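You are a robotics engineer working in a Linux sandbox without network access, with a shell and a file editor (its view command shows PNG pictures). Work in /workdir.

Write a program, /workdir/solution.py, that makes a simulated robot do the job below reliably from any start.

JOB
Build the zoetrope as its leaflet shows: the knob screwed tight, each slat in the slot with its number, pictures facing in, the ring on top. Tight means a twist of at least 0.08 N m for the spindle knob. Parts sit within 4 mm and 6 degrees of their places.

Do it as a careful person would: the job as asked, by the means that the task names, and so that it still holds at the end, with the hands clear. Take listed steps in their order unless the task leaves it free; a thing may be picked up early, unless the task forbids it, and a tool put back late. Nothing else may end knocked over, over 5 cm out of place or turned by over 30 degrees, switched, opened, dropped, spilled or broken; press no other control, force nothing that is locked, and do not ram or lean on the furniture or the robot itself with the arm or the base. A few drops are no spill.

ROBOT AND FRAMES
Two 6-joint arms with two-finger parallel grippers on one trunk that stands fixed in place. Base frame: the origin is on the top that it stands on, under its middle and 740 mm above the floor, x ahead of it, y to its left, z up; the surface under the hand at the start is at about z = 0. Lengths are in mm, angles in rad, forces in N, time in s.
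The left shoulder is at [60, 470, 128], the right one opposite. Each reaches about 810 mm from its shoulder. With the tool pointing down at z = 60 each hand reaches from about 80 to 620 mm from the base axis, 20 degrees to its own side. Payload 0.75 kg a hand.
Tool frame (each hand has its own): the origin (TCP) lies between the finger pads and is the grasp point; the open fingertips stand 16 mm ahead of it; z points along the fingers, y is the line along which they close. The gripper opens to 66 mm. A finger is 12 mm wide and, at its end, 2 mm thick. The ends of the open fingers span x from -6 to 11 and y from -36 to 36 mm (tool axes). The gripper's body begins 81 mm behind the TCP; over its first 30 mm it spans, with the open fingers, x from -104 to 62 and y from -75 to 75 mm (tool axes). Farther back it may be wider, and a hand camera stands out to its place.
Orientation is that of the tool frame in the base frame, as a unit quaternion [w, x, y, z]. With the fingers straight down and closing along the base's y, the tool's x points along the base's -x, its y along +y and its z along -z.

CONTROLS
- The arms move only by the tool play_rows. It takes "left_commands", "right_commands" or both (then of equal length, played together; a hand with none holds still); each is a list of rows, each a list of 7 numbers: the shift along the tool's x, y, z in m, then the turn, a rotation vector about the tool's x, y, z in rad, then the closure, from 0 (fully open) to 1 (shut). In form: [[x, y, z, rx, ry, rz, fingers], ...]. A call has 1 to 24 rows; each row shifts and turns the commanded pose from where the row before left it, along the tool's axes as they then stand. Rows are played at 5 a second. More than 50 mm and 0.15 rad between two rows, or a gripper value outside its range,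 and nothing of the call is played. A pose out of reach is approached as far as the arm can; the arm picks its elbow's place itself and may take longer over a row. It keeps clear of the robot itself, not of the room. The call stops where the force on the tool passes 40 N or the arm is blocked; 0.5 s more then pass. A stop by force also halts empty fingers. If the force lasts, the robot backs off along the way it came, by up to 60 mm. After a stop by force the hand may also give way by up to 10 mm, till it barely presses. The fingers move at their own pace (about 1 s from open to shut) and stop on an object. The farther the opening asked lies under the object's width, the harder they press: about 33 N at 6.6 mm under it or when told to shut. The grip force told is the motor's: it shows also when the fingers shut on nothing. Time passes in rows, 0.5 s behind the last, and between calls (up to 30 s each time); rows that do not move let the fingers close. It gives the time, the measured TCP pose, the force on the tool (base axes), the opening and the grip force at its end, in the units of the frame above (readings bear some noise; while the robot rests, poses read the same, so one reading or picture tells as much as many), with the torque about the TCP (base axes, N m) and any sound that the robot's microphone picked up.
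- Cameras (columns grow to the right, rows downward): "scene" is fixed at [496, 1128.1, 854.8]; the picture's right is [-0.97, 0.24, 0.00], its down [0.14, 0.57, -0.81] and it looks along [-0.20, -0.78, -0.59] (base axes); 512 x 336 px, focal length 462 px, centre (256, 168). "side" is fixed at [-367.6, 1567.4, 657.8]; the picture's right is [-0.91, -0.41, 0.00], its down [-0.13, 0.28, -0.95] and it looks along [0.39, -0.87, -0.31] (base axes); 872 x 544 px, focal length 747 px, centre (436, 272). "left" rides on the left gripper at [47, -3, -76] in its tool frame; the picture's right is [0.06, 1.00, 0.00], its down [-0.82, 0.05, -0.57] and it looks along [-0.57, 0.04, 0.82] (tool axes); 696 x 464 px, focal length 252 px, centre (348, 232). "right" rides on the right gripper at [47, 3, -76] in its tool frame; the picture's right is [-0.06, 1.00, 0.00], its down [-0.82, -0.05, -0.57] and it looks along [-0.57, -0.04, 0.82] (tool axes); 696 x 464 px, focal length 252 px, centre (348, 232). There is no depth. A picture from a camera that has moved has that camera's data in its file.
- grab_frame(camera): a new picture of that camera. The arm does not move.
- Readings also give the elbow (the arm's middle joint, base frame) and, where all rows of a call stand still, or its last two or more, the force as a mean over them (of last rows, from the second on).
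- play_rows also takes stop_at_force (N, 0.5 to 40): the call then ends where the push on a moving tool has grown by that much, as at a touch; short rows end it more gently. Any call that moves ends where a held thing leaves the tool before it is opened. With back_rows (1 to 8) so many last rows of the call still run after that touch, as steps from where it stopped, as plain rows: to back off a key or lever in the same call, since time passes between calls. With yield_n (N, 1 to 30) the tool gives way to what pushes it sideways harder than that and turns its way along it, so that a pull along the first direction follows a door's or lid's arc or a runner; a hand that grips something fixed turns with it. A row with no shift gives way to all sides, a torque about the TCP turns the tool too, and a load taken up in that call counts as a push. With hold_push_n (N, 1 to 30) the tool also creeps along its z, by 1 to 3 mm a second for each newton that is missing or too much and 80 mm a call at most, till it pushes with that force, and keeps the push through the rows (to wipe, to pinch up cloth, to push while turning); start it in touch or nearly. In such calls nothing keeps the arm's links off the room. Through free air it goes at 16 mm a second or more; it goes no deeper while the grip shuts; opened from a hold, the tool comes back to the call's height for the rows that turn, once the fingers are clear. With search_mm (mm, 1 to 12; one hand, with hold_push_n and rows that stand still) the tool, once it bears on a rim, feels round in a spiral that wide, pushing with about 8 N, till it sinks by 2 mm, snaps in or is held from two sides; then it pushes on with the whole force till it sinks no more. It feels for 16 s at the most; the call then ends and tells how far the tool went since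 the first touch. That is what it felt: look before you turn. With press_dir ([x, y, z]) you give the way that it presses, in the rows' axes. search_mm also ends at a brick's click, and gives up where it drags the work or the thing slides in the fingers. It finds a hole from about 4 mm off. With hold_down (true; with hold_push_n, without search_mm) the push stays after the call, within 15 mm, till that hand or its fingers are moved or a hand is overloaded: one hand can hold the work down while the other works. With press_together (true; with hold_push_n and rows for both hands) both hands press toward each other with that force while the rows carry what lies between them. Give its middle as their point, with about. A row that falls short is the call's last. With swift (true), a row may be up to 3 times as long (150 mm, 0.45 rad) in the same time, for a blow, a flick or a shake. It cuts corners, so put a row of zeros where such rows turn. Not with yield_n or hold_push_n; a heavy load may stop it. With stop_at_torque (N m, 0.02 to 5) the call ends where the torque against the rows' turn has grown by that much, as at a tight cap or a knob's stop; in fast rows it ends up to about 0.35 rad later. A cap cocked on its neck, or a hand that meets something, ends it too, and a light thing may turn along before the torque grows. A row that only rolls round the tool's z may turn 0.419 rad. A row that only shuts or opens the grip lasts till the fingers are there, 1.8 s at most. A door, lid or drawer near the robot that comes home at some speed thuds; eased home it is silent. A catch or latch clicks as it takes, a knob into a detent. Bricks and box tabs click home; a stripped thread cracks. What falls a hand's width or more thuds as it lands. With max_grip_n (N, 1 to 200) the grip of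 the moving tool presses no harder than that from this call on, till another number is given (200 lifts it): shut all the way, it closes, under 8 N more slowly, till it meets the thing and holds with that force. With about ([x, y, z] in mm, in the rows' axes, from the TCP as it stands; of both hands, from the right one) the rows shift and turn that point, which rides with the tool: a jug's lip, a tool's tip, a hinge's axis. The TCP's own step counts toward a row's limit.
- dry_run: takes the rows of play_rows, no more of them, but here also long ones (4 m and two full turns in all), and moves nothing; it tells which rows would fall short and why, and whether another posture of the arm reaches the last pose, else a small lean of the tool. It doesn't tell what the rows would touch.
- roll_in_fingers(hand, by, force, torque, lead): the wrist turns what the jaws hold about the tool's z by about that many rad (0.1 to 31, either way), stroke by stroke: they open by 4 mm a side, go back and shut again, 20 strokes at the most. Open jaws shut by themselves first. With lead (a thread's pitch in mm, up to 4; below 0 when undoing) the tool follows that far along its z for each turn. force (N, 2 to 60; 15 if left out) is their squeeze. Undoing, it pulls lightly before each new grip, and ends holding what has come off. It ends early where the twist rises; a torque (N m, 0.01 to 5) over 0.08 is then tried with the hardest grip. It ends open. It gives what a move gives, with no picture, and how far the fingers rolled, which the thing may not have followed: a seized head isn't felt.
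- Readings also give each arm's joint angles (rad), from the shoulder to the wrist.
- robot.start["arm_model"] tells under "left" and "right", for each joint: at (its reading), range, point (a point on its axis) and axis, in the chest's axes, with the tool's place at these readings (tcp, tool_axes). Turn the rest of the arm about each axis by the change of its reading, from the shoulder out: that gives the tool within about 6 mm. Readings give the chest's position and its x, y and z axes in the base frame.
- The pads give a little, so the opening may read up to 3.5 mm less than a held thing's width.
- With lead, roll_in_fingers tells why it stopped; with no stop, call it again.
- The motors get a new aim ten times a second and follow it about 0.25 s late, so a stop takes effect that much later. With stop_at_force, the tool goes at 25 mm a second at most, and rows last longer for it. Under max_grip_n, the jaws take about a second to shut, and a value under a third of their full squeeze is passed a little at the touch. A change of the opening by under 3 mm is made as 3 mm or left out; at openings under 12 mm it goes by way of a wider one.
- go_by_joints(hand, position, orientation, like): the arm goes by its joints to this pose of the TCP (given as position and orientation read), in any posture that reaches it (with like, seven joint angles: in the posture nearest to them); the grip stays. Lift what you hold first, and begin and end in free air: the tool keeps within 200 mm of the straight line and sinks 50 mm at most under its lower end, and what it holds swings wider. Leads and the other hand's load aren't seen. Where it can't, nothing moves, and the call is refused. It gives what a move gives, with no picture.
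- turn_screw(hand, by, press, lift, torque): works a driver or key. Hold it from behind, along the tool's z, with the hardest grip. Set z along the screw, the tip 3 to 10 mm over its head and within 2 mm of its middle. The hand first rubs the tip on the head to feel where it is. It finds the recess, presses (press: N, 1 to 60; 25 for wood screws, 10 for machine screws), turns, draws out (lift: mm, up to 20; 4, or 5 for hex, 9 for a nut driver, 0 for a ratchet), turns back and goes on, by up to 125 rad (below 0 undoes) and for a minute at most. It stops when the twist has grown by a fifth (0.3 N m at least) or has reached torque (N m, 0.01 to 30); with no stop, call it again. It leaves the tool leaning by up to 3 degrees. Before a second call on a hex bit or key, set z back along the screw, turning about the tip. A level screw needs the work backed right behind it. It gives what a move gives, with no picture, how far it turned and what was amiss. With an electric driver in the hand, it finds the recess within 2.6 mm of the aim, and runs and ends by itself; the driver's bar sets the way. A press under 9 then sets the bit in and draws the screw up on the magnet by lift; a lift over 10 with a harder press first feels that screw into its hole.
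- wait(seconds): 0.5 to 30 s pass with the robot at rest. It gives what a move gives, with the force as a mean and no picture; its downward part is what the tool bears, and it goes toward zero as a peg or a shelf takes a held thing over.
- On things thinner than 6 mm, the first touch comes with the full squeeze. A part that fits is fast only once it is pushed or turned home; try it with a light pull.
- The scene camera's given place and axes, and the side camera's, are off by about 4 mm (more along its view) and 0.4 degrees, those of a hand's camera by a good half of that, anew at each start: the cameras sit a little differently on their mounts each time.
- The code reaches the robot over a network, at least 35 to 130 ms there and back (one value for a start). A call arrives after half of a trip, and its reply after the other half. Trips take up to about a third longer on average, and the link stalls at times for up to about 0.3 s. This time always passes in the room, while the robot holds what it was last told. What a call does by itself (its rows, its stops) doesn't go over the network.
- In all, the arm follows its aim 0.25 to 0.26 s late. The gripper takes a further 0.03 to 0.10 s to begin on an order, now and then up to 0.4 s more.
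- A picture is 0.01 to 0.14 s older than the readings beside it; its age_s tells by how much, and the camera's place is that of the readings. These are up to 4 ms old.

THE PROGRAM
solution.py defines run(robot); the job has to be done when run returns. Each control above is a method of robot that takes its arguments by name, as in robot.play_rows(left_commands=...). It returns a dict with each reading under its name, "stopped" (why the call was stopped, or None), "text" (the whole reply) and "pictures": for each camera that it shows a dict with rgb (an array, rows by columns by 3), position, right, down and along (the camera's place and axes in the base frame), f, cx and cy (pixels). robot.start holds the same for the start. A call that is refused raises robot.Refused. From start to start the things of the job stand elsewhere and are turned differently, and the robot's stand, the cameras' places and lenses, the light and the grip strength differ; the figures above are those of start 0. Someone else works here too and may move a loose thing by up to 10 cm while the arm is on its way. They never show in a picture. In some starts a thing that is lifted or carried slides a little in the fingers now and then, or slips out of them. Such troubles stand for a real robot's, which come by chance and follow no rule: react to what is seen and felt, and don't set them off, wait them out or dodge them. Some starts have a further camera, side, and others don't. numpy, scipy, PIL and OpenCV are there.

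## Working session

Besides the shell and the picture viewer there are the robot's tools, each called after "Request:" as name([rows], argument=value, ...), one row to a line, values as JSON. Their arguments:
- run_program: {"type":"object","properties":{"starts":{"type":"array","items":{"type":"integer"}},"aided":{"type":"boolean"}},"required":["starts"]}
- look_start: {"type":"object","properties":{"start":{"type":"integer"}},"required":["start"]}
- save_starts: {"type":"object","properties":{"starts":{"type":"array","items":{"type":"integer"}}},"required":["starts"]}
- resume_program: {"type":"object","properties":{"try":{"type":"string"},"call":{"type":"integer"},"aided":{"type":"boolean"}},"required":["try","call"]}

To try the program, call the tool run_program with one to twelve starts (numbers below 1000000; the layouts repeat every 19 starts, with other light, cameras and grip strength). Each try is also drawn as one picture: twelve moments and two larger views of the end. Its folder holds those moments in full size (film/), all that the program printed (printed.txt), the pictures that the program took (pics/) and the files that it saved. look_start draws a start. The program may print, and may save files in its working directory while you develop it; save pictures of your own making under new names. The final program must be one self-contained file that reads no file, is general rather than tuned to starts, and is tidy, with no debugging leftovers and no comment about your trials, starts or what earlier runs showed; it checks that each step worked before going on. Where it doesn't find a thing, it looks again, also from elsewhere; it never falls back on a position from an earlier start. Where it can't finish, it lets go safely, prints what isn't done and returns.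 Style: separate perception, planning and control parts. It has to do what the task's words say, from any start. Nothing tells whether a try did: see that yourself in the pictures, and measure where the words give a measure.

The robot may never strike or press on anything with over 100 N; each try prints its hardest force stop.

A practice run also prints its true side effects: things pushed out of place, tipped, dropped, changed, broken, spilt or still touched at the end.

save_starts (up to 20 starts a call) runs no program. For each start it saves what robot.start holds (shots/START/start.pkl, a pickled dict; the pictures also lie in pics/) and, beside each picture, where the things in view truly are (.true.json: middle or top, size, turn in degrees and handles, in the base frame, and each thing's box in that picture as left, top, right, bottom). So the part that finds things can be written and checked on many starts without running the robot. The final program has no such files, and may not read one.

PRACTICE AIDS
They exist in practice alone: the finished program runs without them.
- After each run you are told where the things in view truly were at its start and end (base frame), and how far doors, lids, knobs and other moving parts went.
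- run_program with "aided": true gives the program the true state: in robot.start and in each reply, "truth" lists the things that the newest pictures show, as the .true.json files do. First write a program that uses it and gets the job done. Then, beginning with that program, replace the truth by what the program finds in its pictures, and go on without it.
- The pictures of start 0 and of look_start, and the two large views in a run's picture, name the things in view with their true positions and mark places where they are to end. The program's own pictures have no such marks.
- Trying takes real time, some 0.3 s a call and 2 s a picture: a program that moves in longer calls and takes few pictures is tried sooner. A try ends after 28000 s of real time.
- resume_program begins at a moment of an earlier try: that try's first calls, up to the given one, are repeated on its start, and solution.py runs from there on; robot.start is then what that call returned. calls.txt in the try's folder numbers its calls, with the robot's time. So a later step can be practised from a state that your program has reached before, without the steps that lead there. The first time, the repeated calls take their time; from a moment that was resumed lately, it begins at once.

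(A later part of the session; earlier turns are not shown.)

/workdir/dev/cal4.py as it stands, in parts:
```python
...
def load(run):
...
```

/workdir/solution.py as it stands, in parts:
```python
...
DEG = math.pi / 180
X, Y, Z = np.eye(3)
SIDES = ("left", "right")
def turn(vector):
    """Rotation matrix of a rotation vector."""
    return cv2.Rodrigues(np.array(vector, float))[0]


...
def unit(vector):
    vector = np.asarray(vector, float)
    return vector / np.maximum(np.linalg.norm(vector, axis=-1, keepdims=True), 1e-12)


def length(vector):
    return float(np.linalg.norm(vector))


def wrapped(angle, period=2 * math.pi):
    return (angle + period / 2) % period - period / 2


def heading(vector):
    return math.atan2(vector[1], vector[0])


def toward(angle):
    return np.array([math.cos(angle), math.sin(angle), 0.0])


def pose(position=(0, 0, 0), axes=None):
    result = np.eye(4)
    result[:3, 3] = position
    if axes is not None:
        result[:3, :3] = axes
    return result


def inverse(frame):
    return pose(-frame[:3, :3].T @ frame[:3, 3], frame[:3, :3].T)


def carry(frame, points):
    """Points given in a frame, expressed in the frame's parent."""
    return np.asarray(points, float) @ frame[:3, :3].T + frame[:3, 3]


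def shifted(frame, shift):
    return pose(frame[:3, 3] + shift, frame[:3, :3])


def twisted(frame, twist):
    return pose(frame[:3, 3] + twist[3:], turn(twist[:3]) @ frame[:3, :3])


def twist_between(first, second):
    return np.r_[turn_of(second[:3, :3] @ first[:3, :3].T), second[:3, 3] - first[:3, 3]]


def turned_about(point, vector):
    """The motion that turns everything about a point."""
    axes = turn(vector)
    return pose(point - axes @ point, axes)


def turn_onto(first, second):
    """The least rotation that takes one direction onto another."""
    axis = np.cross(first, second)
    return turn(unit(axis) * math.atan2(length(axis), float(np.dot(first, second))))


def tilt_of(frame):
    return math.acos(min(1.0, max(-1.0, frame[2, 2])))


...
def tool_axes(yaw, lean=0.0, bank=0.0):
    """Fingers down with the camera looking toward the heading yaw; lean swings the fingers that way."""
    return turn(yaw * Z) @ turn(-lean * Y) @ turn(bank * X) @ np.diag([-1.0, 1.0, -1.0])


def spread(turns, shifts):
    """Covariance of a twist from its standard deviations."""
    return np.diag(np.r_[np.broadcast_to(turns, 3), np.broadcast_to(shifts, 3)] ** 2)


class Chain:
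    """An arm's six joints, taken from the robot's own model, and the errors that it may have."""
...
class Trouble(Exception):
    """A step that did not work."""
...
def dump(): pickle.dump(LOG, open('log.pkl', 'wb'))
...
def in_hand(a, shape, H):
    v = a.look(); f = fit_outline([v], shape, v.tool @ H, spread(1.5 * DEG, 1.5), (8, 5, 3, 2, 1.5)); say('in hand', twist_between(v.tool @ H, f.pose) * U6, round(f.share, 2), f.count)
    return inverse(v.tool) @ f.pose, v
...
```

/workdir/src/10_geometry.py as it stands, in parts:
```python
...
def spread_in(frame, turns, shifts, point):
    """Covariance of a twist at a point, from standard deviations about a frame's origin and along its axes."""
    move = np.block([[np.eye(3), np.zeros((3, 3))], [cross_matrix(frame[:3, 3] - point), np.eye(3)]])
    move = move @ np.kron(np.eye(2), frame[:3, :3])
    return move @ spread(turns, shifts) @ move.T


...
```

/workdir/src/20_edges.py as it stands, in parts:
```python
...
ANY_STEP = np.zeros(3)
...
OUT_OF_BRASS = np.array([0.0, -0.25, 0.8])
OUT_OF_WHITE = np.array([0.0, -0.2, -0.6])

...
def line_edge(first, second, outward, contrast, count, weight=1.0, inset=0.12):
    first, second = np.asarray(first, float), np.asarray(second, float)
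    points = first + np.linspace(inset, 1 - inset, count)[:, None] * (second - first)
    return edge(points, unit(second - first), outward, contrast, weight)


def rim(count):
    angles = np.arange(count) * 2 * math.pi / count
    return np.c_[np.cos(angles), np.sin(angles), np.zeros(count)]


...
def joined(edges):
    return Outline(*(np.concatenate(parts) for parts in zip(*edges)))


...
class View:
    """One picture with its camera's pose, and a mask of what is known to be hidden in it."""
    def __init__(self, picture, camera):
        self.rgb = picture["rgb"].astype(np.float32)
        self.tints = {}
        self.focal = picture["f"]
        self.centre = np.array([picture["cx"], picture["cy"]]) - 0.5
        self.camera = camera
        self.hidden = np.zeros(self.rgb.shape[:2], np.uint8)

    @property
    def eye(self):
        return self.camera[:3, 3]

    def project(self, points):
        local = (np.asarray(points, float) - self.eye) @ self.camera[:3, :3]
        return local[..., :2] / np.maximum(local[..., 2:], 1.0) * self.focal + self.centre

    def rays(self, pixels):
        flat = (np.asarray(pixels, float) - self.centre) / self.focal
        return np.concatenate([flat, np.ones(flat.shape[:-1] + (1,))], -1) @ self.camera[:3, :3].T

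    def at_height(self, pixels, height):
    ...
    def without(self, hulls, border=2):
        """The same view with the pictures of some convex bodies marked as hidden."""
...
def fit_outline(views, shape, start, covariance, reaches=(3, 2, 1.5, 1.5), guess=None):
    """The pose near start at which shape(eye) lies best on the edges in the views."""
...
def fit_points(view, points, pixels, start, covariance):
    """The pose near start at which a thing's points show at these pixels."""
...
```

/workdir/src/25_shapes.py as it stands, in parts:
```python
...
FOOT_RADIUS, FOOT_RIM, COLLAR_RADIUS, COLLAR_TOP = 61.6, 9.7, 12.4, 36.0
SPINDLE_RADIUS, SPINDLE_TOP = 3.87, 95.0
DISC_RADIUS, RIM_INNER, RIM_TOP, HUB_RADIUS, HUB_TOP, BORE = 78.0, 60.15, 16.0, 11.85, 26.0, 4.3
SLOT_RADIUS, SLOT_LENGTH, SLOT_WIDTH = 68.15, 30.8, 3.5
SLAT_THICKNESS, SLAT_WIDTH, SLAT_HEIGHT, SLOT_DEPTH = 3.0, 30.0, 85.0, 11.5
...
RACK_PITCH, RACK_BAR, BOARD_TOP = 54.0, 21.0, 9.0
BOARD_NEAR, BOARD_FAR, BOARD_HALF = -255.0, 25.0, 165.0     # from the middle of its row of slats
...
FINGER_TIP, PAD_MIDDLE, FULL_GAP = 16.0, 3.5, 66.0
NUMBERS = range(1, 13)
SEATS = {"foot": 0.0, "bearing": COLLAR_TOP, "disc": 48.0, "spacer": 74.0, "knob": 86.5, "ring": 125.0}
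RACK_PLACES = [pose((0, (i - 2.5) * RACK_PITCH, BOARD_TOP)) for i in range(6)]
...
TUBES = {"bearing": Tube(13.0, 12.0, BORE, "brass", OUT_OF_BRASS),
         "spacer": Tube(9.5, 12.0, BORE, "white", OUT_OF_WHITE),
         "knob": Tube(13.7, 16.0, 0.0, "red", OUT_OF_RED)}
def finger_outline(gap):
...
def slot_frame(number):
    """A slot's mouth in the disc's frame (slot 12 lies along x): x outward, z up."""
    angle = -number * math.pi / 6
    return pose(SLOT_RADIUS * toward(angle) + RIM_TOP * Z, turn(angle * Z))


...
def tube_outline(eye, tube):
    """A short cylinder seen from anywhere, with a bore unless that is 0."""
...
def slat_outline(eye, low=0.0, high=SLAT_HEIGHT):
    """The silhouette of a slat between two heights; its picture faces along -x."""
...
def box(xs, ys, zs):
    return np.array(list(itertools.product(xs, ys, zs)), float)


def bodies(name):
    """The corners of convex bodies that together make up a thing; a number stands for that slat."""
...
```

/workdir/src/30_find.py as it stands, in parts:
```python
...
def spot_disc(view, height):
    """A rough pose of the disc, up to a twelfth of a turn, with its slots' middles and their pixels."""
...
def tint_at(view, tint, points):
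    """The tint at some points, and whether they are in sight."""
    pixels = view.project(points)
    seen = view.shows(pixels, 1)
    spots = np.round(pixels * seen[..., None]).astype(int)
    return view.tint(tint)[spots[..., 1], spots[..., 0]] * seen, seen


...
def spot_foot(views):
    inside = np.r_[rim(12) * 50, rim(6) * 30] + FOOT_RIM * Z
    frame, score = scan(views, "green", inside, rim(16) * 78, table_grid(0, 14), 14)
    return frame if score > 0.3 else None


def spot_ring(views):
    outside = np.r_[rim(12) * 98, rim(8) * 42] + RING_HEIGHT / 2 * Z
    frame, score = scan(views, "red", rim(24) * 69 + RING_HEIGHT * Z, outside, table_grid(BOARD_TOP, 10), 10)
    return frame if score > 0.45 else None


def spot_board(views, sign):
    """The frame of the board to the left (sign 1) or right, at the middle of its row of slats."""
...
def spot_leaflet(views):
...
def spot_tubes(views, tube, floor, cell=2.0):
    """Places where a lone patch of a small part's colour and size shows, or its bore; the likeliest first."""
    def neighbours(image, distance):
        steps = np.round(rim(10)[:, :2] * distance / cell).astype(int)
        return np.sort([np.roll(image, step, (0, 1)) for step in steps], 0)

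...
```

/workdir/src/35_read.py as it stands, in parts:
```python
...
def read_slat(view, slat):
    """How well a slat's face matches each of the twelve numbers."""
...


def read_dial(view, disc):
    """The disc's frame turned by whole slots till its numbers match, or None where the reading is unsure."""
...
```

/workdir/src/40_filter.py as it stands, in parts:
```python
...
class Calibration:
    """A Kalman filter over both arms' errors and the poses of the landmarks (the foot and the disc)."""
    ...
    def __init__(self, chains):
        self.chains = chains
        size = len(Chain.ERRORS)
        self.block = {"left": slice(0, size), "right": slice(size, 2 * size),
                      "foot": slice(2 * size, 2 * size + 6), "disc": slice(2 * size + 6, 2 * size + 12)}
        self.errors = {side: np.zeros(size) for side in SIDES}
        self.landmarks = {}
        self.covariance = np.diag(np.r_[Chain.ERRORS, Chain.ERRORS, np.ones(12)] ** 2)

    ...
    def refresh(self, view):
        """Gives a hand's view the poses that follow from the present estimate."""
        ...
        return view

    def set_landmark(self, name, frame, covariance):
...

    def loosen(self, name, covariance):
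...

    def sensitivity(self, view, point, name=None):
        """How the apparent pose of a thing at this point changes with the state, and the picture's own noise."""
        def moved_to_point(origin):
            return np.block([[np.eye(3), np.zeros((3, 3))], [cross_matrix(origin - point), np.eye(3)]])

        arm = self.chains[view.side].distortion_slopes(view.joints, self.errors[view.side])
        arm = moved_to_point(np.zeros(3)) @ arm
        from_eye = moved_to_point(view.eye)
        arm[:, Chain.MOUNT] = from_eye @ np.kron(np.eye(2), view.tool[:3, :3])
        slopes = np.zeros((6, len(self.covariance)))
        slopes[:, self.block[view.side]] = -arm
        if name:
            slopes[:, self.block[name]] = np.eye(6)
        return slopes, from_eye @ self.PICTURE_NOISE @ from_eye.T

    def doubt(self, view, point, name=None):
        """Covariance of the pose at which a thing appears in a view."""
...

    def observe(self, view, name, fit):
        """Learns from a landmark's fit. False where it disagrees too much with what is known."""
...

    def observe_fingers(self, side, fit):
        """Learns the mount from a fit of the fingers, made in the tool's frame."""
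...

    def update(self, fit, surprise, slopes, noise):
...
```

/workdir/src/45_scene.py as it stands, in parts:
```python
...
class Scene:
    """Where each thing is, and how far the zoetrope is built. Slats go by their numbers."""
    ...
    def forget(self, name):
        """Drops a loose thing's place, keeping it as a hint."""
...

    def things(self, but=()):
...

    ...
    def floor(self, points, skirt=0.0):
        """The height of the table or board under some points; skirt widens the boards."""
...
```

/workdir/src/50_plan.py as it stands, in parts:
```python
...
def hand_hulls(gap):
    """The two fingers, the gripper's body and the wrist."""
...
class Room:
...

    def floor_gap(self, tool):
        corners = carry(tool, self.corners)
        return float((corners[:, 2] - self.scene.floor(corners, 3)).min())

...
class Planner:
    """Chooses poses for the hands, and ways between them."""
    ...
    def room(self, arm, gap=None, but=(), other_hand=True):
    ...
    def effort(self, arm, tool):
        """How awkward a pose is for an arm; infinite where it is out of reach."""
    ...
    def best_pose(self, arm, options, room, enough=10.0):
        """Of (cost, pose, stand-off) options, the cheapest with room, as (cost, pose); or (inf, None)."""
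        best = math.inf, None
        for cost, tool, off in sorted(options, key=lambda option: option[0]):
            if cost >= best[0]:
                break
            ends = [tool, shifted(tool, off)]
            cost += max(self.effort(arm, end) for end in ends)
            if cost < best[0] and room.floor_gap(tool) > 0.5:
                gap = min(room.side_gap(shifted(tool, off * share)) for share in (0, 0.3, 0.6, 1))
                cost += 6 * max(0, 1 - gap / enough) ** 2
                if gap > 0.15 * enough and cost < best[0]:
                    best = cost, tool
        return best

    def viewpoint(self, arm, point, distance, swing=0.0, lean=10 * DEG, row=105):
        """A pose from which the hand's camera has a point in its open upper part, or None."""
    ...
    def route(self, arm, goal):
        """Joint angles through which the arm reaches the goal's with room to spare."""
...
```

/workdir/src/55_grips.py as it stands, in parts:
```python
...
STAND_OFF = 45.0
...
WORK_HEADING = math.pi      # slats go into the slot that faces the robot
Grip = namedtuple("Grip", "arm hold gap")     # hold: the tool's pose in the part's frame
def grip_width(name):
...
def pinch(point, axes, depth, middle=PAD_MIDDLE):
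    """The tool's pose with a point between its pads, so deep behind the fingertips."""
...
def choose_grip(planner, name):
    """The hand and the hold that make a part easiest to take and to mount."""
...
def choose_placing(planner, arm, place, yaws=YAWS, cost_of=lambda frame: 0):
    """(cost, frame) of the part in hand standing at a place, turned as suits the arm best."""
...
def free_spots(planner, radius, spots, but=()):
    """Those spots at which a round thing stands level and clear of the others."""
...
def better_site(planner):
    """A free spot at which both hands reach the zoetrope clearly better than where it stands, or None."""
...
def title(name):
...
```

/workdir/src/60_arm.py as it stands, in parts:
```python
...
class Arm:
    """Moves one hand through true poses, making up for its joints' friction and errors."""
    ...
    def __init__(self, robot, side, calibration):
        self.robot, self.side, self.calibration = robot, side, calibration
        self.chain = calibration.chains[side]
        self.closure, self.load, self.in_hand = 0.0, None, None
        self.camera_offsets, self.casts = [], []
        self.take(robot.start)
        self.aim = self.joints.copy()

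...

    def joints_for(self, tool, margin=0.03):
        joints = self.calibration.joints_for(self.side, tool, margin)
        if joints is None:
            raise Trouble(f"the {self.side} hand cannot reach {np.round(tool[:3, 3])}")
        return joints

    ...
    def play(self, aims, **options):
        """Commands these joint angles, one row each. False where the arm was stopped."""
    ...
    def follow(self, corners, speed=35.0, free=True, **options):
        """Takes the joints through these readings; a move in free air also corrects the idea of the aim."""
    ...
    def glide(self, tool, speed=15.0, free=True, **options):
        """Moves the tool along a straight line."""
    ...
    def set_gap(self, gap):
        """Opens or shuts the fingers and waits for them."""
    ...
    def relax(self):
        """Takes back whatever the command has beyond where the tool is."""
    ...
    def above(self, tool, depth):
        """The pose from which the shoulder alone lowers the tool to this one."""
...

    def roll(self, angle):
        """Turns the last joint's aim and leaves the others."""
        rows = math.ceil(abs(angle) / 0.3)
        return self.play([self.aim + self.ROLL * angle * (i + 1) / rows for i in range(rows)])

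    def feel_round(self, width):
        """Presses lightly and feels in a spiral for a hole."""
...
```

```bash
cd /workdir && cat >> src/25_shapes.py <<'E'


def board_outline(eye):
    """The near edge and the sides of a board's top."""
    corners = [(x, y, BOARD_TOP) for x, y in ((0, -BOARD_HALF), (BOARD_NEAR, -BOARD_HALF),
                                              (BOARD_NEAR, BOARD_HALF), (0, BOARD_HALF))]
    return joined([line_edge(first, second, outward, OUT_OF_WOOD, 40, 0.3, 0.02)
                   for first, second, outward in zip(corners, corners[1:], (-Y, -X, Y))])
E
cat >> src/30_find.py <<'E'


def jogged(frame, step):
    """A frame and its level neighbours."""
    return [shifted(frame, shift) for shift in np.r_[[0 * Z], rim(6) * step]]


def tube_colour(view, tube, frame):
    """How much more a small part's tint shows on its upper side than round it."""
    lying = tilt_of(frame) > 45 * DEG
    if lying:
        inside = carry(frame, Z * np.linspace(0.2, 0.8, 4)[:, None] * tube.height) + tube.radius * unit(Z - frame[:3, 2] * frame[2, 2])
    else:
        inside = carry(frame, rim(12) * (tube.radius + tube.bore) / 2 + tube.height * Z)
    outside = carry(frame, tube.height / 2 * Z) + rim(16) * (tube.radius + 9)
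    (inner, inner_seen), (outer, outer_seen) = tint_at(view, tube.tint, inside), tint_at(view, tube.tint, outside)
    return np.median(inner[inner_seen]) - np.median(outer[outer_seen]) if inner_seen.any() and outer_seen.any() else 0


def fit_tube(view, tube, place):
    """How well a small part that stands or lies near a place on the floor explains the picture, and its frame."""
    starts = [(pose(place), spread(0.7 * DEG, (5, 5, 1.5)), 4)]
    for yaw in np.arange(0, 180, 30) * DEG:
        frame = pose(place + tube.radius * Z, turn(yaw * Z) @ turn(math.pi / 2 * Y)) @ pose(-tube.height / 2 * Z)
        starts.append((frame, spread(np.array([0.7, 0.7, 15]) * DEG, (5, 5, 1.5)), 5))
    fits = [best_fit([view], lambda eye: tube_outline(eye, tube), start, covariance, jogged(start, step), (5, 3, 2, 1.5))
            for start, covariance, step in starts]
    return max(((fit.share * min(1, fit.count / 20) * min(1, tube_colour(view, tube, fit.pose) / 0.12), fit.pose)
                for fit in fits), key=lambda option: option[0])
E
python - <<'E'
p='src/20_edges.py'; s=open(p).read()
s=s.replace('''OUT_OF_WHITE =''','''OUT_OF_WOOD = np.array([-0.7, 0.0, 0.5])
OUT_OF_WHITE =''')
open(p,'w').write(s)
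p='src/50_plan.py'; s=open(p).read()
s=s.replace('''    def floor_gap(self, tool):
        corners = carry(tool, self.corners)
        return float((corners[:, 2] - self.scene.floor(corners, 3)).min())''','''    def floor_gap(self, tool, skirt=2.0):
        corners = carry(tool, self.corners)
        return float((corners[:, 2] - self.scene.floor(corners, skirt)).min())''')
s=s.replace('''                cost += 6 * max(0, 1 - gap / enough) ** 2
''','''                cost += 6 * max(0, 1 - gap / enough) ** 2 + sum(room.floor_gap(tool, skirt) < 0 for skirt in (5, 8, 12))
''')
open(p,'w').write(s)
p='src/60_arm.py'; s=open(p).read()
s=s.replace('''    def roll(self, angle):
        """Turns the last joint's aim and leaves the others."""
        rows = math.ceil(abs(angle) / 0.3)
        return self.play([self.aim + self.ROLL * angle * (i + 1) / rows for i in range(rows)])
''','''    def roll(self, angle, step=0.4, **options):
        """Turns the last joint's aim and leaves the others."""
        rows = math.ceil(abs(angle) / step)
        return self.play([self.aim + self.ROLL * angle * (i + 1) / rows for i in range(rows)], **options)
''')
s=s.replace('self.closure, self.load, self.in_hand = 0.0, None, None','''self.closure, self.parked = 0.0, False
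        self.load = self.in_hand = self.as_taken = None     # what it holds, and that thing's pose in the tool's frame''')
s=s.replace('''    def joints_for(self, tool, margin=0.03):''','''    @property
    def load_frame(self):
        return self.tool @ self.in_hand

    def joints_for(self, tool, margin=0.03):''')
s+='''

class Mover:
    """Takes the hands across the table, one at a time."""

    def __init__(self, planner):
        self.planner, self.arms = planner, planner.arms

    def other(self, arm):
        return next(each for each in self.arms if each is not arm)

    def nearest(self, point):
        """The arms without a load, the one nearest to a point first."""
        return sorted((arm for arm in self.arms if not arm.load), key=lambda arm: length(point - arm.chain.shoulder))

    def travel(self, arm, tool):
        other = self.other(arm)
        if not other.load and not arm.parked is None:
            self.park(other)
        arm.parked = False
        if not arm.follow(self.planner.route(arm, arm.joints_for(tool))):
            raise Trouble(f"the {arm.side} hand was stopped on its way")

    def park(self, arm):
        if not arm.parked:
            sign = np.sign(arm.chain.shoulder[1])
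            goal = arm.joints_for(pose((300, 340 * sign, 260), tool_axes(-0.5 * sign)))
            arm.parked = arm.follow(self.planner.route(arm, goal))
'''
s=s.replace("if not other.load and not arm.parked is None:","if not other.load:")
open(p,'w').write(s)
E
cat > src/70_look.py <<'E'


# ======================================================================================
# Perception: going to look
# ======================================================================================

class Lookout:
    """Finds things with the hands' cameras and keeps the scene up to date."""

    # The right hand's places: heading from its shoulder, radius, height, lean. The left hand's mirror them.
    SURVEY = ((72, 340, 320, 10), (60, 210, 320, -5), (5, 190, 320, -5), (0, 400, 320, 10), (28, 400, 340, 22),
              (18, 290, 240, 32))
    FURTHER = ((100, 260, 300, -10), (45, 300, 260, 0), (-25, 250, 300, 0), (-12, 440, 260, 20), (12, 460, 260, 20),
               (50, 440, 300, 5))
    STUDY = ((0, 0, 250), (35, 18, 220), (-35, -8, 220))    # swing, lean, distance
    LOOSE = {"foot": spread(0.01 * DEG, (60, 60, 0.1)), "disc": spread(np.array([5, 5, 20]) * DEG, (60, 60, 4))}
    MOVED = spread((0, 0, 20 * DEG), (60, 60, 0))

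    def __init__(self, calibration, scene, planner, mover):
        self.calibration, self.scene, self.planner, self.mover = calibration, scene, planner, mover
        self.dial_read = False

    def look_at(self, arm, point, distance, **options):
        """A view of a point, or None where the hand cannot get one."""
        tool = self.planner.viewpoint(arm, point, distance, **options)
        if tool is None:
            return None
        if not arm.load:
            arm.set_gap(FULL_GAP)
        self.mover.travel(arm, tool)
        return arm.look()

    def sweep(self, arm, places):
        views = []
        for swing, radius, height, lean in places:
            yaw = -np.sign(arm.chain.shoulder[1]) * swing * DEG
            tool = pose(arm.chain.shoulder * (1, 1, 0) + radius * toward(yaw) + height * Z, tool_axes(yaw, lean * DEG))
            if self.planner.effort(arm, tool) < math.inf and self.planner.room(arm, other_hand=False).gap(tool) > 15:
                self.mover.travel(arm, tool)
                views.append(arm.look())
        return views

    def calibrate_mount(self, side, picture):
        """Finds how a camera sits on its hand, from the open fingers in its picture."""
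        view = View(picture, self.calibration.mount(side))
        fit = fit_outline([view], lambda eye: finger_outline(FULL_GAP), pose(), spread(0.3 * DEG, 2.5), (10, 6, 3, 2, 1.5))
        self.calibration.observe_fingers(side, fit)

    def survey(self):
        """Calibrates both arms and notes where everything is."""
        views = []
        for arm in self.mover.arms:
            own = self.sweep(arm, self.SURVEY)
            for name, view in itertools.product(("disc", "foot"), own):
                self.sight(view, name)
            views += own
            self.note_furniture(views)
            for name in ("disc", "foot"):
                if name in self.scene.landmarks and self.mover.nearest(self.scene.frame(name)[:3, 3])[0] is arm or name == "foot":
                    self.study(arm, name)
        self.note_furniture(views)
        for name in ("ring", *TUBES):
            self.scene.hints[name] = self.candidates(views, name)
            if name == "ring" and self.scene.hints[name]:
                self.scene.places[name] = pose(self.scene.hints[name][0])

    def note_furniture(self, views):
        for view in views:
            self.calibration.refresh(view)
        for side, sign in zip(SIDES, (1, -1)):
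            board = spot_board([view for view in views if view.side == side] or views, sign)
            if board is not None:
                self.scene.boards[side] = board
                self.scene.places.update({(side, i): board @ place for i, place in enumerate(RACK_PLACES)})
        leaflet = spot_leaflet(views)
        if leaflet is not None:
            self.scene.places["leaflet"] = leaflet

    def study(self, arm, name, looks=STUDY):
        """Looks at a landmark from several sides, till the arm's calibration foretells the last picture."""
        for _ in range(3):
            if self.scene.frame(name) is None:
                self.find(name)
            for swing, lean, distance in looks:
                before = self.scene.frame(name)
                view = self.look_at(arm, before[:3, 3] + 20 * Z, distance, swing=swing * DEG, lean=lean * DEG)
                seen = view is not None and self.sight(view, name)
            if seen and length(self.scene.frame(name)[:3, 3] - before[:3, 3]) < 3 and self.calibration.misfit < 25:
                return
            self.calibration.distrust(arm.side)
            if not seen:
                self.find(name)
        raise Trouble(f"the {arm.side} hand's pictures of the {name} do not agree")

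    # ----- the foot and the disc

    def unhidden(self, view, name):
        """The view without what the hands hold, the other hand and the parts that are mounted on a landmark."""
        hulls = [carry(arm.load_frame, body) for arm in self.mover.arms if arm.load for body in bodies(arm.load)]
        hulls += [carry(arm.tool, hull) for arm in self.mover.arms if arm.side != view.side for hull in hand_hulls(arm.gap)]
        mounted = self.scene.mounted
        if name in mounted:
            hulls += [carry(self.scene.frame(part), body) for part in mounted[mounted.index(name) + 1:] for body in bodies(part)]
        return view.without(hulls, 3)

    def marks(self, view, name):
        """A landmark's rough pose in a view, with some of its points and their pixels; or None."""
        if name == "disc":
            return spot_disc(view, SEATS[name] if name in self.scene.mounted else BOARD_TOP)
        rough, middle = spot_foot([view]), FOOT_RIM * Z[None]
        return None if rough is None else (rough, middle, view.project(carry(rough, middle)))

    def learn(self, view, name, marks):
        """Fits a landmark near where it is expected and gives the fit to the calibration."""
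        expected = self.scene.landmarks[name]
        covariance, guesses = self.calibration.doubt(view, expected[:3, 3], name), [expected]
        if marks:
            rough, points, pixels = marks
            slots = round(wrapped(heading(expected[:3, 0]) - heading(rough[:3, 0])) / (30 * DEG))
            guesses.append(fit_points(view, points @ turn(slots * 30 * DEG * Z), pixels, expected, covariance))
        if name == "disc" and covariance[2, 2] > DEG ** 2:
            guesses += [expected @ pose(axes=turn(angle * DEG * Z)) for angle in (-8, -3, 3, 8)]
        fit = best_fit([view], self.scene.shape(name), expected, covariance, guesses, (5, 3, 2, 1.5, 1.5))
        return fit.share > 0.72 and fit.count > 45 and self.calibration.observe(view, name, fit)

    def sight(self, view, name):
        """Learns from a landmark in a view, also where it has been moved. False where it doesn't show."""
        view = self.unhidden(self.calibration.refresh(view), name)
        known, marks, covariance = name in self.scene.landmarks, self.marks(view, name), self.calibration.covariance.copy()
        if not (known and self.learn(view, name, marks)):
            if not marks:
                return False
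            if known:
                self.calibration.loosen(name, self.MOVED if name in self.scene.mounted else self.LOOSE[name])
            else:
                self.calibration.set_landmark(name, marks[0], self.LOOSE[name])
            if not self.learn(view, name, marks):
                self.calibration.covariance = covariance
                if not known:
                    del self.scene.landmarks[name]
                return False
            self.dial_read &= name != "disc"
        if name == "disc":
            dial = read_dial(self.calibration.refresh(view), self.scene.landmarks[name])
            if dial is not None:
                self.scene.landmarks[name], self.dial_read = dial, True
        return True

    def confirm_base(self, arm, view=None):
        """Makes sure where the spindle is: from a view at hand, from the free hand, or by a search."""
        name = self.scene.base
        if view is not None and self.sight(view, name):
            return
        for each, distance in itertools.product(self.mover.nearest(self.scene.axis), (260, 340)):
            view = self.look_at(each, self.scene.frame(name)[:3, 3], distance, lean=30 * DEG if arm.load else 10 * DEG)
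            if view is not None and self.sight(view, name):
                return
        self.find(name)

    # ----- loose parts

    def candidates(self, views, name):
        """Places at which the ring or a small part may be."""
        if name == "ring":
            return [frame[:3, 3] for frame in [spot_ring(views)] if frame is not None]
        hulls = self.scene.hulls(but=[name])
        views = [self.calibration.refresh(view).without(hulls, 3) for view in views]
        return [place for place, _ in spot_tubes(views, TUBES[name], self.scene.floor)]

    def recognise(self, view, name):
        """Notes a part's pose where a close view shows it beyond doubt."""
        if name in self.LOOSE:
            return self.sight(view, name)
        for place in self.candidates([view], name)[:3]:
            if name == "ring":
                fit = fit_outline([view], ring_outline, pose(place), spread(4 * DEG, (6, 6, 5)), (8, 5, 3, 2, 1.5))
                score, frame = fit.share * min(1, fit.count / 100), fit.pose
            else:
                score, frame = fit_tube(view, TUBES[name], place) if length(place - view.eye) < 280 else (0, None)
            if score > 0.6:
                self.scene.places[name] = frame
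                for side, board in self.scene.boards.items():
                    near = view.without(self.scene.hulls())
                    self.scene.boards[side] = fit_outline([near], board_outline, board,
                                                          spread((1e-4, 1e-4, 0.5 * DEG), (3, 3, 0.1)), (8, 5, 3, 2)).pose
                return True
        return False

    def searches(self, name):
        """Lists of places to inspect, from ever wider searches."""
        hints = self.scene.hints.pop(name, [])
        yield hints
        for arm in self.mover.nearest(hints[0] if hints else 0 * Z):
            looks = [functools.partial(self.sweep, arm, places) for places in (self.SURVEY, self.FURTHER)]
            if hints:
                looks.insert(0, lambda: [self.look_at(arm, hints[0], 320, swing=swing) for swing in (0.6, -0.6)])
            for look in looks:
                views = [view for view in look() if view is not None]
                if name in self.LOOSE:
                    yield [self.scene.frame(name)[:3, 3] for view in views if self.sight(view, name)][-1:]
                elif views:
                    yield self.candidates(views, name)

    def find(self, name):
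        """Looks for a thing till it is seen from close by."""
        if name in NUMBERS:
            return self.read_racks()
        if name in self.scene.mounted:
            self.scene.hints[name] = [frame[:3, 3] for frame in [self.scene.frame(name)] if frame is not None]
        else:
            self.scene.forget(name)
        tried = []
        for place in itertools.chain.from_iterable(self.searches(name)):
            earlier = sum(length(place - other) < 25 for other in tried)
            if earlier < 2:
                tried.append(place)
                for arm in self.mover.nearest(place):
                    view = self.look_at(arm, place + 10 * Z, 170 if name in TUBES else 260, swing=0.8 * earlier)
                    if view is not None:
                        if self.recognise(view, name):
                            return
                        break
        raise Trouble(f"the {name} is nowhere to be seen")

    def refit(self, view, name):
        """Refines a loose part's pose from just above it. False where it isn't there."""
        if name in self.LOOSE:
            return self.sight(view, name)
        expected = self.scene.frame(name)
        lying = tilt_of(expected) > 45 * DEG
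        covariance = spread(np.array([0.7, 0.7, 4 if lying else 0.7]) * DEG, (2.5, 2.5, 1))
        fit = best_fit([view], self.scene.shape(name), expected, covariance, jogged(expected, 3), (5, 3, 2, 1.5))
        if fit.share < 0.5 or fit.count < 12:
            return False
        self.scene.places[name] = fit.pose
        return True

    def read_racks(self):
        """Finds the slats that stand in the racks and reads their numbers."""
        wanted = [number for number in NUMBERS if number not in self.scene.mounted]
        frames, scores = [], []
        for arm in self.mover.arms:
            slats, readings = {}, np.zeros((6, 12))
            for along in (-60, 60):
                board = self.scene.boards[arm.side]
                point = carry(board, (0, along, 55))
                view = self.look_at(arm, point, 230, swing=heading(board[:3, 0]) - heading(point - arm.chain.shoulder),
                                    lean=38 * DEG, row=115)
                if view is None:
                    continue
                board = best_fit([view], rack_outline, board, spread(np.array([0.3, 0.3, 1.5]) * DEG, (6, 6, 1.5)),
                                 jogged(board, 6), (6, 4, 3, 2, 1.5)).pose
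                for i, place in enumerate(RACK_PLACES):
                    fit = fit_outline([view], self.scene.shape(1), board @ place, spread(1.2 * DEG, (0.7, 0.7, 0.3)))
                    readings[i] = np.maximum(readings[i], read_slat(view, fit.pose))
                    if (i < 3) == (along < 0) or i not in slats:
                        slats[i] = fit.pose
            frames += list(slats.values())
            scores += list(readings[list(slats)][:, np.array(wanted) - 1])
        for name in [name for name in self.scene.places if name in NUMBERS or isinstance(name, tuple)]:
            del self.scene.places[name]
        for row, column in zip(*linear_sum_assignment(np.array(scores), maximize=True)):
            if scores[row][column] > max(0.7, scores[row].max() - 0.05):
                self.scene.places[wanted[column]] = frames[row]

    # ----- what a hand holds

    def check_load(self, arm):
        """Measures how a part lies in the hand, and gives the view."""
        view, name = arm.look(), arm.load
        shape = (lambda eye: slat_outline(eye, 0, 66)) if name in NUMBERS else self.scene.shape(name)
        if name in TUBES:
            shape = functools.partial(tube_outline, tube=TUBES[name]._replace(contrast=ANY_STEP))
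        taken, pads = view.tool @ arm.as_taken, view.tool @ pose((PAD_MIDDLE, 0, 8))
        covariance = spread_in(pads, np.array([0.4, 1.5, 0.6]) * DEG, (1.5, 0.4, 1.0), taken[:3, 3])
        guesses = [view.tool @ arm.in_hand] + [shifted(taken, step * pads[:3, 0]) for step in (-2, 2)]
        fit = best_fit([view], shape, taken, covariance, guesses, (5, 3, 2, 1.5))
        if fit.share > 0.5:
            arm.in_hand = inverse(view.tool) @ fit.pose
        return view

    def offset_from_seat(self, view, name):
        """The twist from a part's seat to where a view shows it, or None where it doesn't show there."""
        seat = self.scene.seat(name)
        if name in NUMBERS:
            covariance = spread(np.array([2, 2, 1]) * DEG, (1, 1, 3))
        else:
            covariance = spread(3 * DEG, (2, 2, 5)) if name == "ring" else spread(1 * DEG, (0.7, 0.7, 3))
        guesses = [shifted(seat, rise * Z) for rise in (0, 4, 8)]
        fit = best_fit([view], self.scene.shape(name), seat, covariance, guesses, (5, 3, 2, 1.5))
        return twist_between(seat, fit.pose) if fit.share > 0.4 and fit.count > 10 else None
E
python - <<'E'
p='/workdir/src/40_filter.py'; s=open(p).read()
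s=s.replace('''    def sensitivity(''','''    def distrust(self, side):
        self.covariance[self.block[side], self.block[side]] += np.diag(Chain.ERRORS ** 2) / 4

    def sensitivity(''')
s=s.replace('''        self.landmarks = {}
''','''        self.landmarks, self.misfit = {}, 0.0
''')
open(p,'w').write(s)
E
cat > src/80_handle.py <<'E'


# ======================================================================================
# Control: handling the parts
# ======================================================================================

def tolerance(tilt, yaw, across, height):
    return np.array([tilt * DEG, tilt * DEG, yaw * DEG, across, across, height])


class Fitter:
    """Takes parts, carries them and fits them."""

    TOUCHED = spread(np.array([0.5, 0.5, 3]) * DEG, (0.8, 0.8, 0.1))    # how far a touch may shift the disc
    STROKE = 2.55       # the wrist rolls from minus this to plus this
    TIGHT = 0.2         # N m as the wrist reads it, its own friction included

    def __init__(self, calibration, scene, planner, mover, lookout):
        self.calibration, self.scene, self.planner = calibration, scene, planner
        self.mover, self.lookout = mover, lookout

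    # ----- taking and letting go

    def close_on(self, arm, tool, width):
        """Lowers the open hand to a pose and shuts it. False, with the hand open again, where it didn't get the thing."""
        gap = arm.gap
        arm.glide(shifted(tool, 12 * Z))
        arm.settle(arm.above(tool, 12), tolerance(1.2, 2, 0.9, 2.5))
        for _ in range(3):
            left = arm.tool[2, 3] - tool[2, 3]
            if left < 1.2 or not arm.lower(left, 1 + int(left / 5), free=left > 6):
                break
        if arm.tool[2, 3] - tool[2, 3] < 4:
            arm.relax()
            arm.set_gap(0)
            if max(width - 4.2, 0.9) < arm.gap < width + 2:
                return True
        arm.set_gap(gap)
        self.rise(arm)
        return False

    def rise(self, arm, height=STAND_OFF):
        return arm.glide(shifted(arm.tool, height * Z), 10)

    def check_grip(self, arm):
        if arm.gap < max(grip_width(arm.load) - 5, 0.9):
            raise Trouble(f"the {title(arm.load)} slipped out of the hand")

    def let_go(self, arm, spare=16):
        arm.relax()
        arm.set_gap(grip_width(arm.load) + spare)
        arm.load = None

    def pick(self, name):
        """Takes a loose part and lifts it; gives the arm that holds it."""
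        for _ in range(6):
            if self.scene.frame(name) is None:
                self.lookout.find(name)
            planned = self.scene.frame(name)
            if planned is None:
                raise Trouble(f"the {title(name)} is nowhere to be seen")
            arm, hold, gap = choose_grip(self.planner, name)
            arm.set_gap(gap)
            self.mover.travel(arm, shifted(planned @ hold, STAND_OFF * Z))
            if not self.lookout.refit(arm.look(), name):
                self.lookout.find(name)
                continue
            change = twist_between(planned, self.scene.frame(name))
            if length(change[3:]) > 8 or length(change[:3]) > 8 * DEG:
                continue
            tool = self.scene.frame(name) @ hold
            if not self.close_on(arm, tool, grip_width(name)):
                self.lookout.find(name)
                continue
            off = twist_between(pose(), inverse(arm.tool) @ tool) * (0, 1, 0, 1, 0, 1)     # the pads square the rest
            arm.load, arm.in_hand = name, twisted(pose(), off) @ inverse(hold)
            arm.as_taken = arm.in_hand
            if name != "foot":
                self.scene.forget(name)
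            self.rise(arm)
            self.check_grip(arm)
            return arm
        raise Trouble(f"the {title(name)} could not be taken")

    def put_down(self, arm, frame):
        """Stands the part in hand in a free place."""
        name, tool = arm.load, frame @ inverse(arm.in_hand)
        self.mover.travel(arm, shifted(tool, 40 * Z))
        arm.glide(shifted(tool, 10 * Z), 10)
        arm.settle(arm.above(tool, 8), tolerance(1, 4, 2, 2.5), arm.in_hand[:3, 3])
        self.check_grip(arm)
        arm.lower(arm.load_frame[2, 3] - frame[2, 3] + 4)
        frame = pose((*arm.load_frame[:2, 3], frame[2, 3]), frame[:3, :3])
        self.let_go(arm)
        if name in self.lookout.LOOSE:
            self.calibration.set_landmark(name, frame, self.lookout.LOOSE[name] / 400)
        else:
            self.scene.places[name] = frame
        self.rise(arm, 55)

    def put_aside(self, arm):
        """Stands the part in hand on the nearest free spot in easy reach."""
        if arm.load in TUBES and arm.in_hand[2, 2] > 0:
            arm.in_hand = arm.in_hand @ pose(TUBES[arm.load].height * Z, turn(math.pi * X))
        middle = arm.chain.shoulder * (1, 1, 0) + 330 * toward(-np.sign(arm.chain.shoulder[1]) * 0.6)
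        spots = sorted(middle + box(np.arange(-160, 161, 20), np.arange(-160, 161, 20), [0]), key=lambda p: length(p - middle))
        radius = np.linalg.norm(np.concatenate(bodies(arm.load))[:, :2], axis=1).max() + 10
        for spot in itertools.islice(free_spots(self.planner, radius, spots), 12):
            cost, frame = choose_placing(self.planner, arm, pose(spot))
            if cost < 3:
                return self.put_down(arm, frame)
        raise Trouble(f"there is no room to put the {title(arm.load)} down")

    def pick_upright(self, name):
        """Takes a part with the fingers along its axis; one that needs a slanted grip is stood up first."""
        for _ in range(3):
            arm = self.pick(name)
            if arm.in_hand[2, 2] < -math.cos(10 * DEG):
                return arm
            self.put_aside(arm)
        raise Trouble(f"the {name} does not stay upright")

    def bring_foot_near(self):
        """Moves the foot to where both hands reach it well."""
        if better_site(self.planner) is not None:
            arm = self.pick("foot")
            site = better_site(self.planner)
            self.put_down(arm, choose_placing(self.planner, arm, pose(self.scene.axis if site is None else site))[1])
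            self.lookout.study(arm, "foot", self.lookout.STUDY[:2])

    # ----- the parts on the spindle

    def lower_onto_spindle(self, arm, yaw, miss):
        """Sets the part in hand on the spindle's tip. Gives the function from its height to the tool's pose."""
        def tool_at(height):
            return pose(self.scene.axis + miss + height * Z, turn(yaw * Z)) @ inverse(arm.in_hand)

        for _ in range(4):
            before = self.scene.axis
            if length(twist_between(arm.tool, tool_at(SPINDLE_TOP + 16))[3:]) > 20:
                self.mover.travel(arm, tool_at(SPINDLE_TOP + 25))
            arm.glide(tool_at(SPINDLE_TOP + 12))
            self.check_grip(arm)
            view = self.lookout.check_load(arm)
            self.lookout.confirm_base(arm, None if arm.load == "disc" else view)
            if length(self.scene.axis - before) < 6:
                break
        arm.settle(arm.above(tool_at(SPINDLE_TOP), 6), tolerance(0.8, 4, 0.45, 2), arm.in_hand[:3, 3], 10)
        arm.lower(arm.load_frame[2, 3] - SPINDLE_TOP + (7 if arm.load == "knob" else 10), 5)
        self.check_grip(arm)
        self.calibration.loosen(self.scene.base, self.TOUCHED if self.scene.base == "disc" else spread(0, (0.6, 0.6, 0)))
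        return tool_at

    @staticmethod
    def misses():
        """The shifts of the aim for one try after another."""
        return np.r_[np.zeros((2, 3)), rim(4), rim(4) @ turn(math.pi / 4 * Z) * 1.8]

    def slip_on(self, name):
        """Puts the bearing, the disc or the spacer on the spindle."""
        arm = self.pick_upright(name)
        slot_one = (lambda frame: 0.8 * wrapped(heading(frame[:3, 0]) - 30 * DEG - WORK_HEADING) ** 2)
        _, frame = choose_placing(self.planner, arm, pose(self.scene.axis + SPINDLE_TOP * Z),
                                  cost_of=slot_one if name == "disc" else lambda frame: 0)
        if frame is None:
            raise Trouble("the spindle is out of reach")
        for miss in self.misses():
            tool_at = self.lower_onto_spindle(arm, heading(frame[:3, 0]), miss)
            if arm.load_frame[2, 3] > SPINDLE_TOP - 4.5 and name != "disc":
                arm.feel_round(3)
            if arm.load_frame[2, 3] < SPINDLE_TOP - 4.5:
                break
            self.rise(arm, 14)
        else:
            raise Trouble(f"the {name} does not go onto the spindle")
        arm.glide(tool_at(SEATS[name] - 3), 6, free=False)
        frame = pose(self.scene.axis + SEATS[name] * Z, turn(heading(arm.load_frame[:3, 0]) * Z))
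        self.let_go(arm)
        self.scene.mounted.append(name)
        if name == "disc":
            self.calibration.set_landmark(name, frame, spread(np.array([1, 1, 8]) * DEG, (1.5, 1.5, 0.3)))
        arm.glide(tool_at(SPINDLE_TOP + 25))
        if name == "disc":
            self.lookout.study(arm, name, self.lookout.STUDY[:2])
            del self.scene.landmarks["foot"]
        else:
            self.check_seat(arm, name)

    def check_seat(self, arm, name):
        """Looks whether a part that was let go sits in its place; one that doesn't show there counts as lost."""
        view = arm.look()
        for swing in (0, 0.7, -0.7, None):
            if view is not None:
                self.scene.mounted.remove(name)
                self.lookout.sight(view.without(carry(self.scene.seat(name), body) for body in bodies(name)), self.scene.base)
                offset = self.lookout.offset_from_seat(self.calibration.refresh(view), name)
                self.scene.mounted.append(name)
                if offset is not None and length(offset[3:]) < 3.5:
                    return
            if swing is not None:
                view = self.lookout.look_at(arm, self.scene.seat(name)[:3, 3], 200, swing=swing, lean=25 * DEG)
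        self.scene.mounted.remove(name)
        self.scene.hints[name] = [self.scene.axis]
        raise Trouble(f"the {title(name)} does not sit in its place")

    def screw_knob(self):
        """Starts the knob on the thread and turns it tight, stroke by stroke."""
        arm = self.pick_upright("knob")
        facing = heading(self.scene.axis - arm.chain.shoulder)
        yaw = heading((pose(axes=tool_axes(facing + self.STROKE)) @ arm.in_hand)[:3, 0])
        for miss in self.misses():
            self.lower_onto_spindle(arm, yaw, miss)
            arm.roll(self.STROKE - arm.aim[5], 0.3)
            resting = arm.tool[2, 3]
            arm.relax()
            arm.lower(-6, 2)
            risen = arm.tool[2, 3] - resting
            self.check_grip(arm)
            if risen < 2.5:
                break
            self.rise(arm, 14)
            arm.roll(-self.STROKE - arm.aim[5])
        else:
            raise Trouble("the knob does not take the thread")
        arm.lower(4, 1)
        height = arm.tool[2, 3]
        self.let_go(arm)
        self.scene.mounted.append("knob")
        self.tighten(arm, height)

    def tighten(self, arm, height):
        lowest = SEATS["knob"] + FINGER_TIP + 2
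        for _ in range(14):
            arm.set_gap(grip_width("knob") + 16)
            arm.roll(-self.STROKE - arm.aim[5])
            self.calibration.loosen("disc", self.TOUCHED)
            self.lookout.sight(arm.look(), "disc")
            axes = turn_onto(arm.tool[:3, 2], -Z) @ arm.tool[:3, :3]
            arm.settle(pose(self.scene.axis + max(height, lowest) * Z, axes), tolerance(0.8, 6, 0.7, 1.5))
            arm.set_gap(0)
            if arm.gap < grip_width("knob") - 5:
                raise Trouble("the knob is not on the spindle")
            arm.lower(3, 1)
            start = arm.joints[5]
            ran = arm.roll(self.STROKE - arm.aim[5], 0.22, stop_at_torque=0.12)
            height -= (arm.joints[5] - start) / (2 * math.pi) * 1.25
            if not ran or abs(arm.moment[2]) > 0.12:
                for _ in range(12):
                    arm.roll(0.04)
                    if abs(arm.moment[2]) > self.TIGHT:
                        arm.set_gap(grip_width("knob") + 16)
                        arm.relax()
                        self.rise(arm)
                        self.calibration.loosen("disc", spread(np.array([0.5, 0.5, 20]) * DEG, (1.5, 1.5, 0.1)))
                        return self.check_seat(arm, "knob")
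        raise Trouble("the knob does not get tight")

    # ----- the slats

    def swing_round(self, arm, angle):
        """Carries the hand round the spindle, and with it the disc that it has hold of."""
        count = 1 + int(abs(angle) / (5 * DEG))
        turns = [turned_about(self.scene.axis, angle * (i + 1) / count * Z) for i in range(count)]
        start = arm.tool
        arm.follow([arm.joints_for(each @ start) for each in turns], 12, free=False)
        angle = wrapped(heading(arm.tool[:3, 3] - self.scene.axis) - heading(start[:3, 3] - self.scene.axis))
        self.scene.landmarks["disc"] = turned_about(self.scene.axis, angle * Z) @ self.scene.landmarks["disc"]
        self.calibration.loosen("disc", self.TOUCHED)

    def bring_slot_round(self, number):
        """Turns the disc, by its rim or by a slat, till a slot is near the work place."""
        for _ in range(6):
            angle = wrapped(WORK_HEADING - heading(self.scene.seat(number)[:3, 0]))
            if abs(angle) < 20 * DEG and self.lookout.dial_read:
                return
            if abs(angle) >= 20 * DEG:
                angle = float(np.clip(angle, -1.7, 1.7))
                (arm, hold, gap), width = choose_turning(self.planner, angle)
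                arm.set_gap(gap)
                self.mover.travel(arm, shifted(self.scene.frame("disc") @ hold, STAND_OFF * Z))
                before = self.scene.frame("disc")
                seen = self.lookout.sight(arm.look(), "disc")
                if seen and length(twist_between(before, self.scene.frame("disc")) * (0, 0, 60, 1, 1, 1)) < 8 \
                        and self.close_on(arm, self.scene.frame("disc") @ hold, width):
                    self.swing_round(arm, angle)
                    arm.relax()
                    arm.set_gap(gap)
                    self.rise(arm)
            self.lookout.confirm_base(self.mover.nearest(self.scene.axis)[0])
        raise Trouble(f"slot {number} does not come round")

    def insert_slat(self, number):
        self.bring_slot_round(number)
        arm = self.pick(number)

        def mouth():
            frame = self.scene.frame("disc") @ slot_frame(number)
            return pose(frame[:3, 3], turn(heading(frame[:3, 0]) * Z))

        def tool_at(height, out=0.0, along=0.0):
            return mouth() @ pose((out, along, height)) @ inverse(arm.in_hand)

        def depth():
            return mouth()[2, 3] - arm.load_frame[2, 3]

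        for out, along, _ in self.misses() * (1, 1.6, 0):
            for _ in range(4):
                before = mouth()
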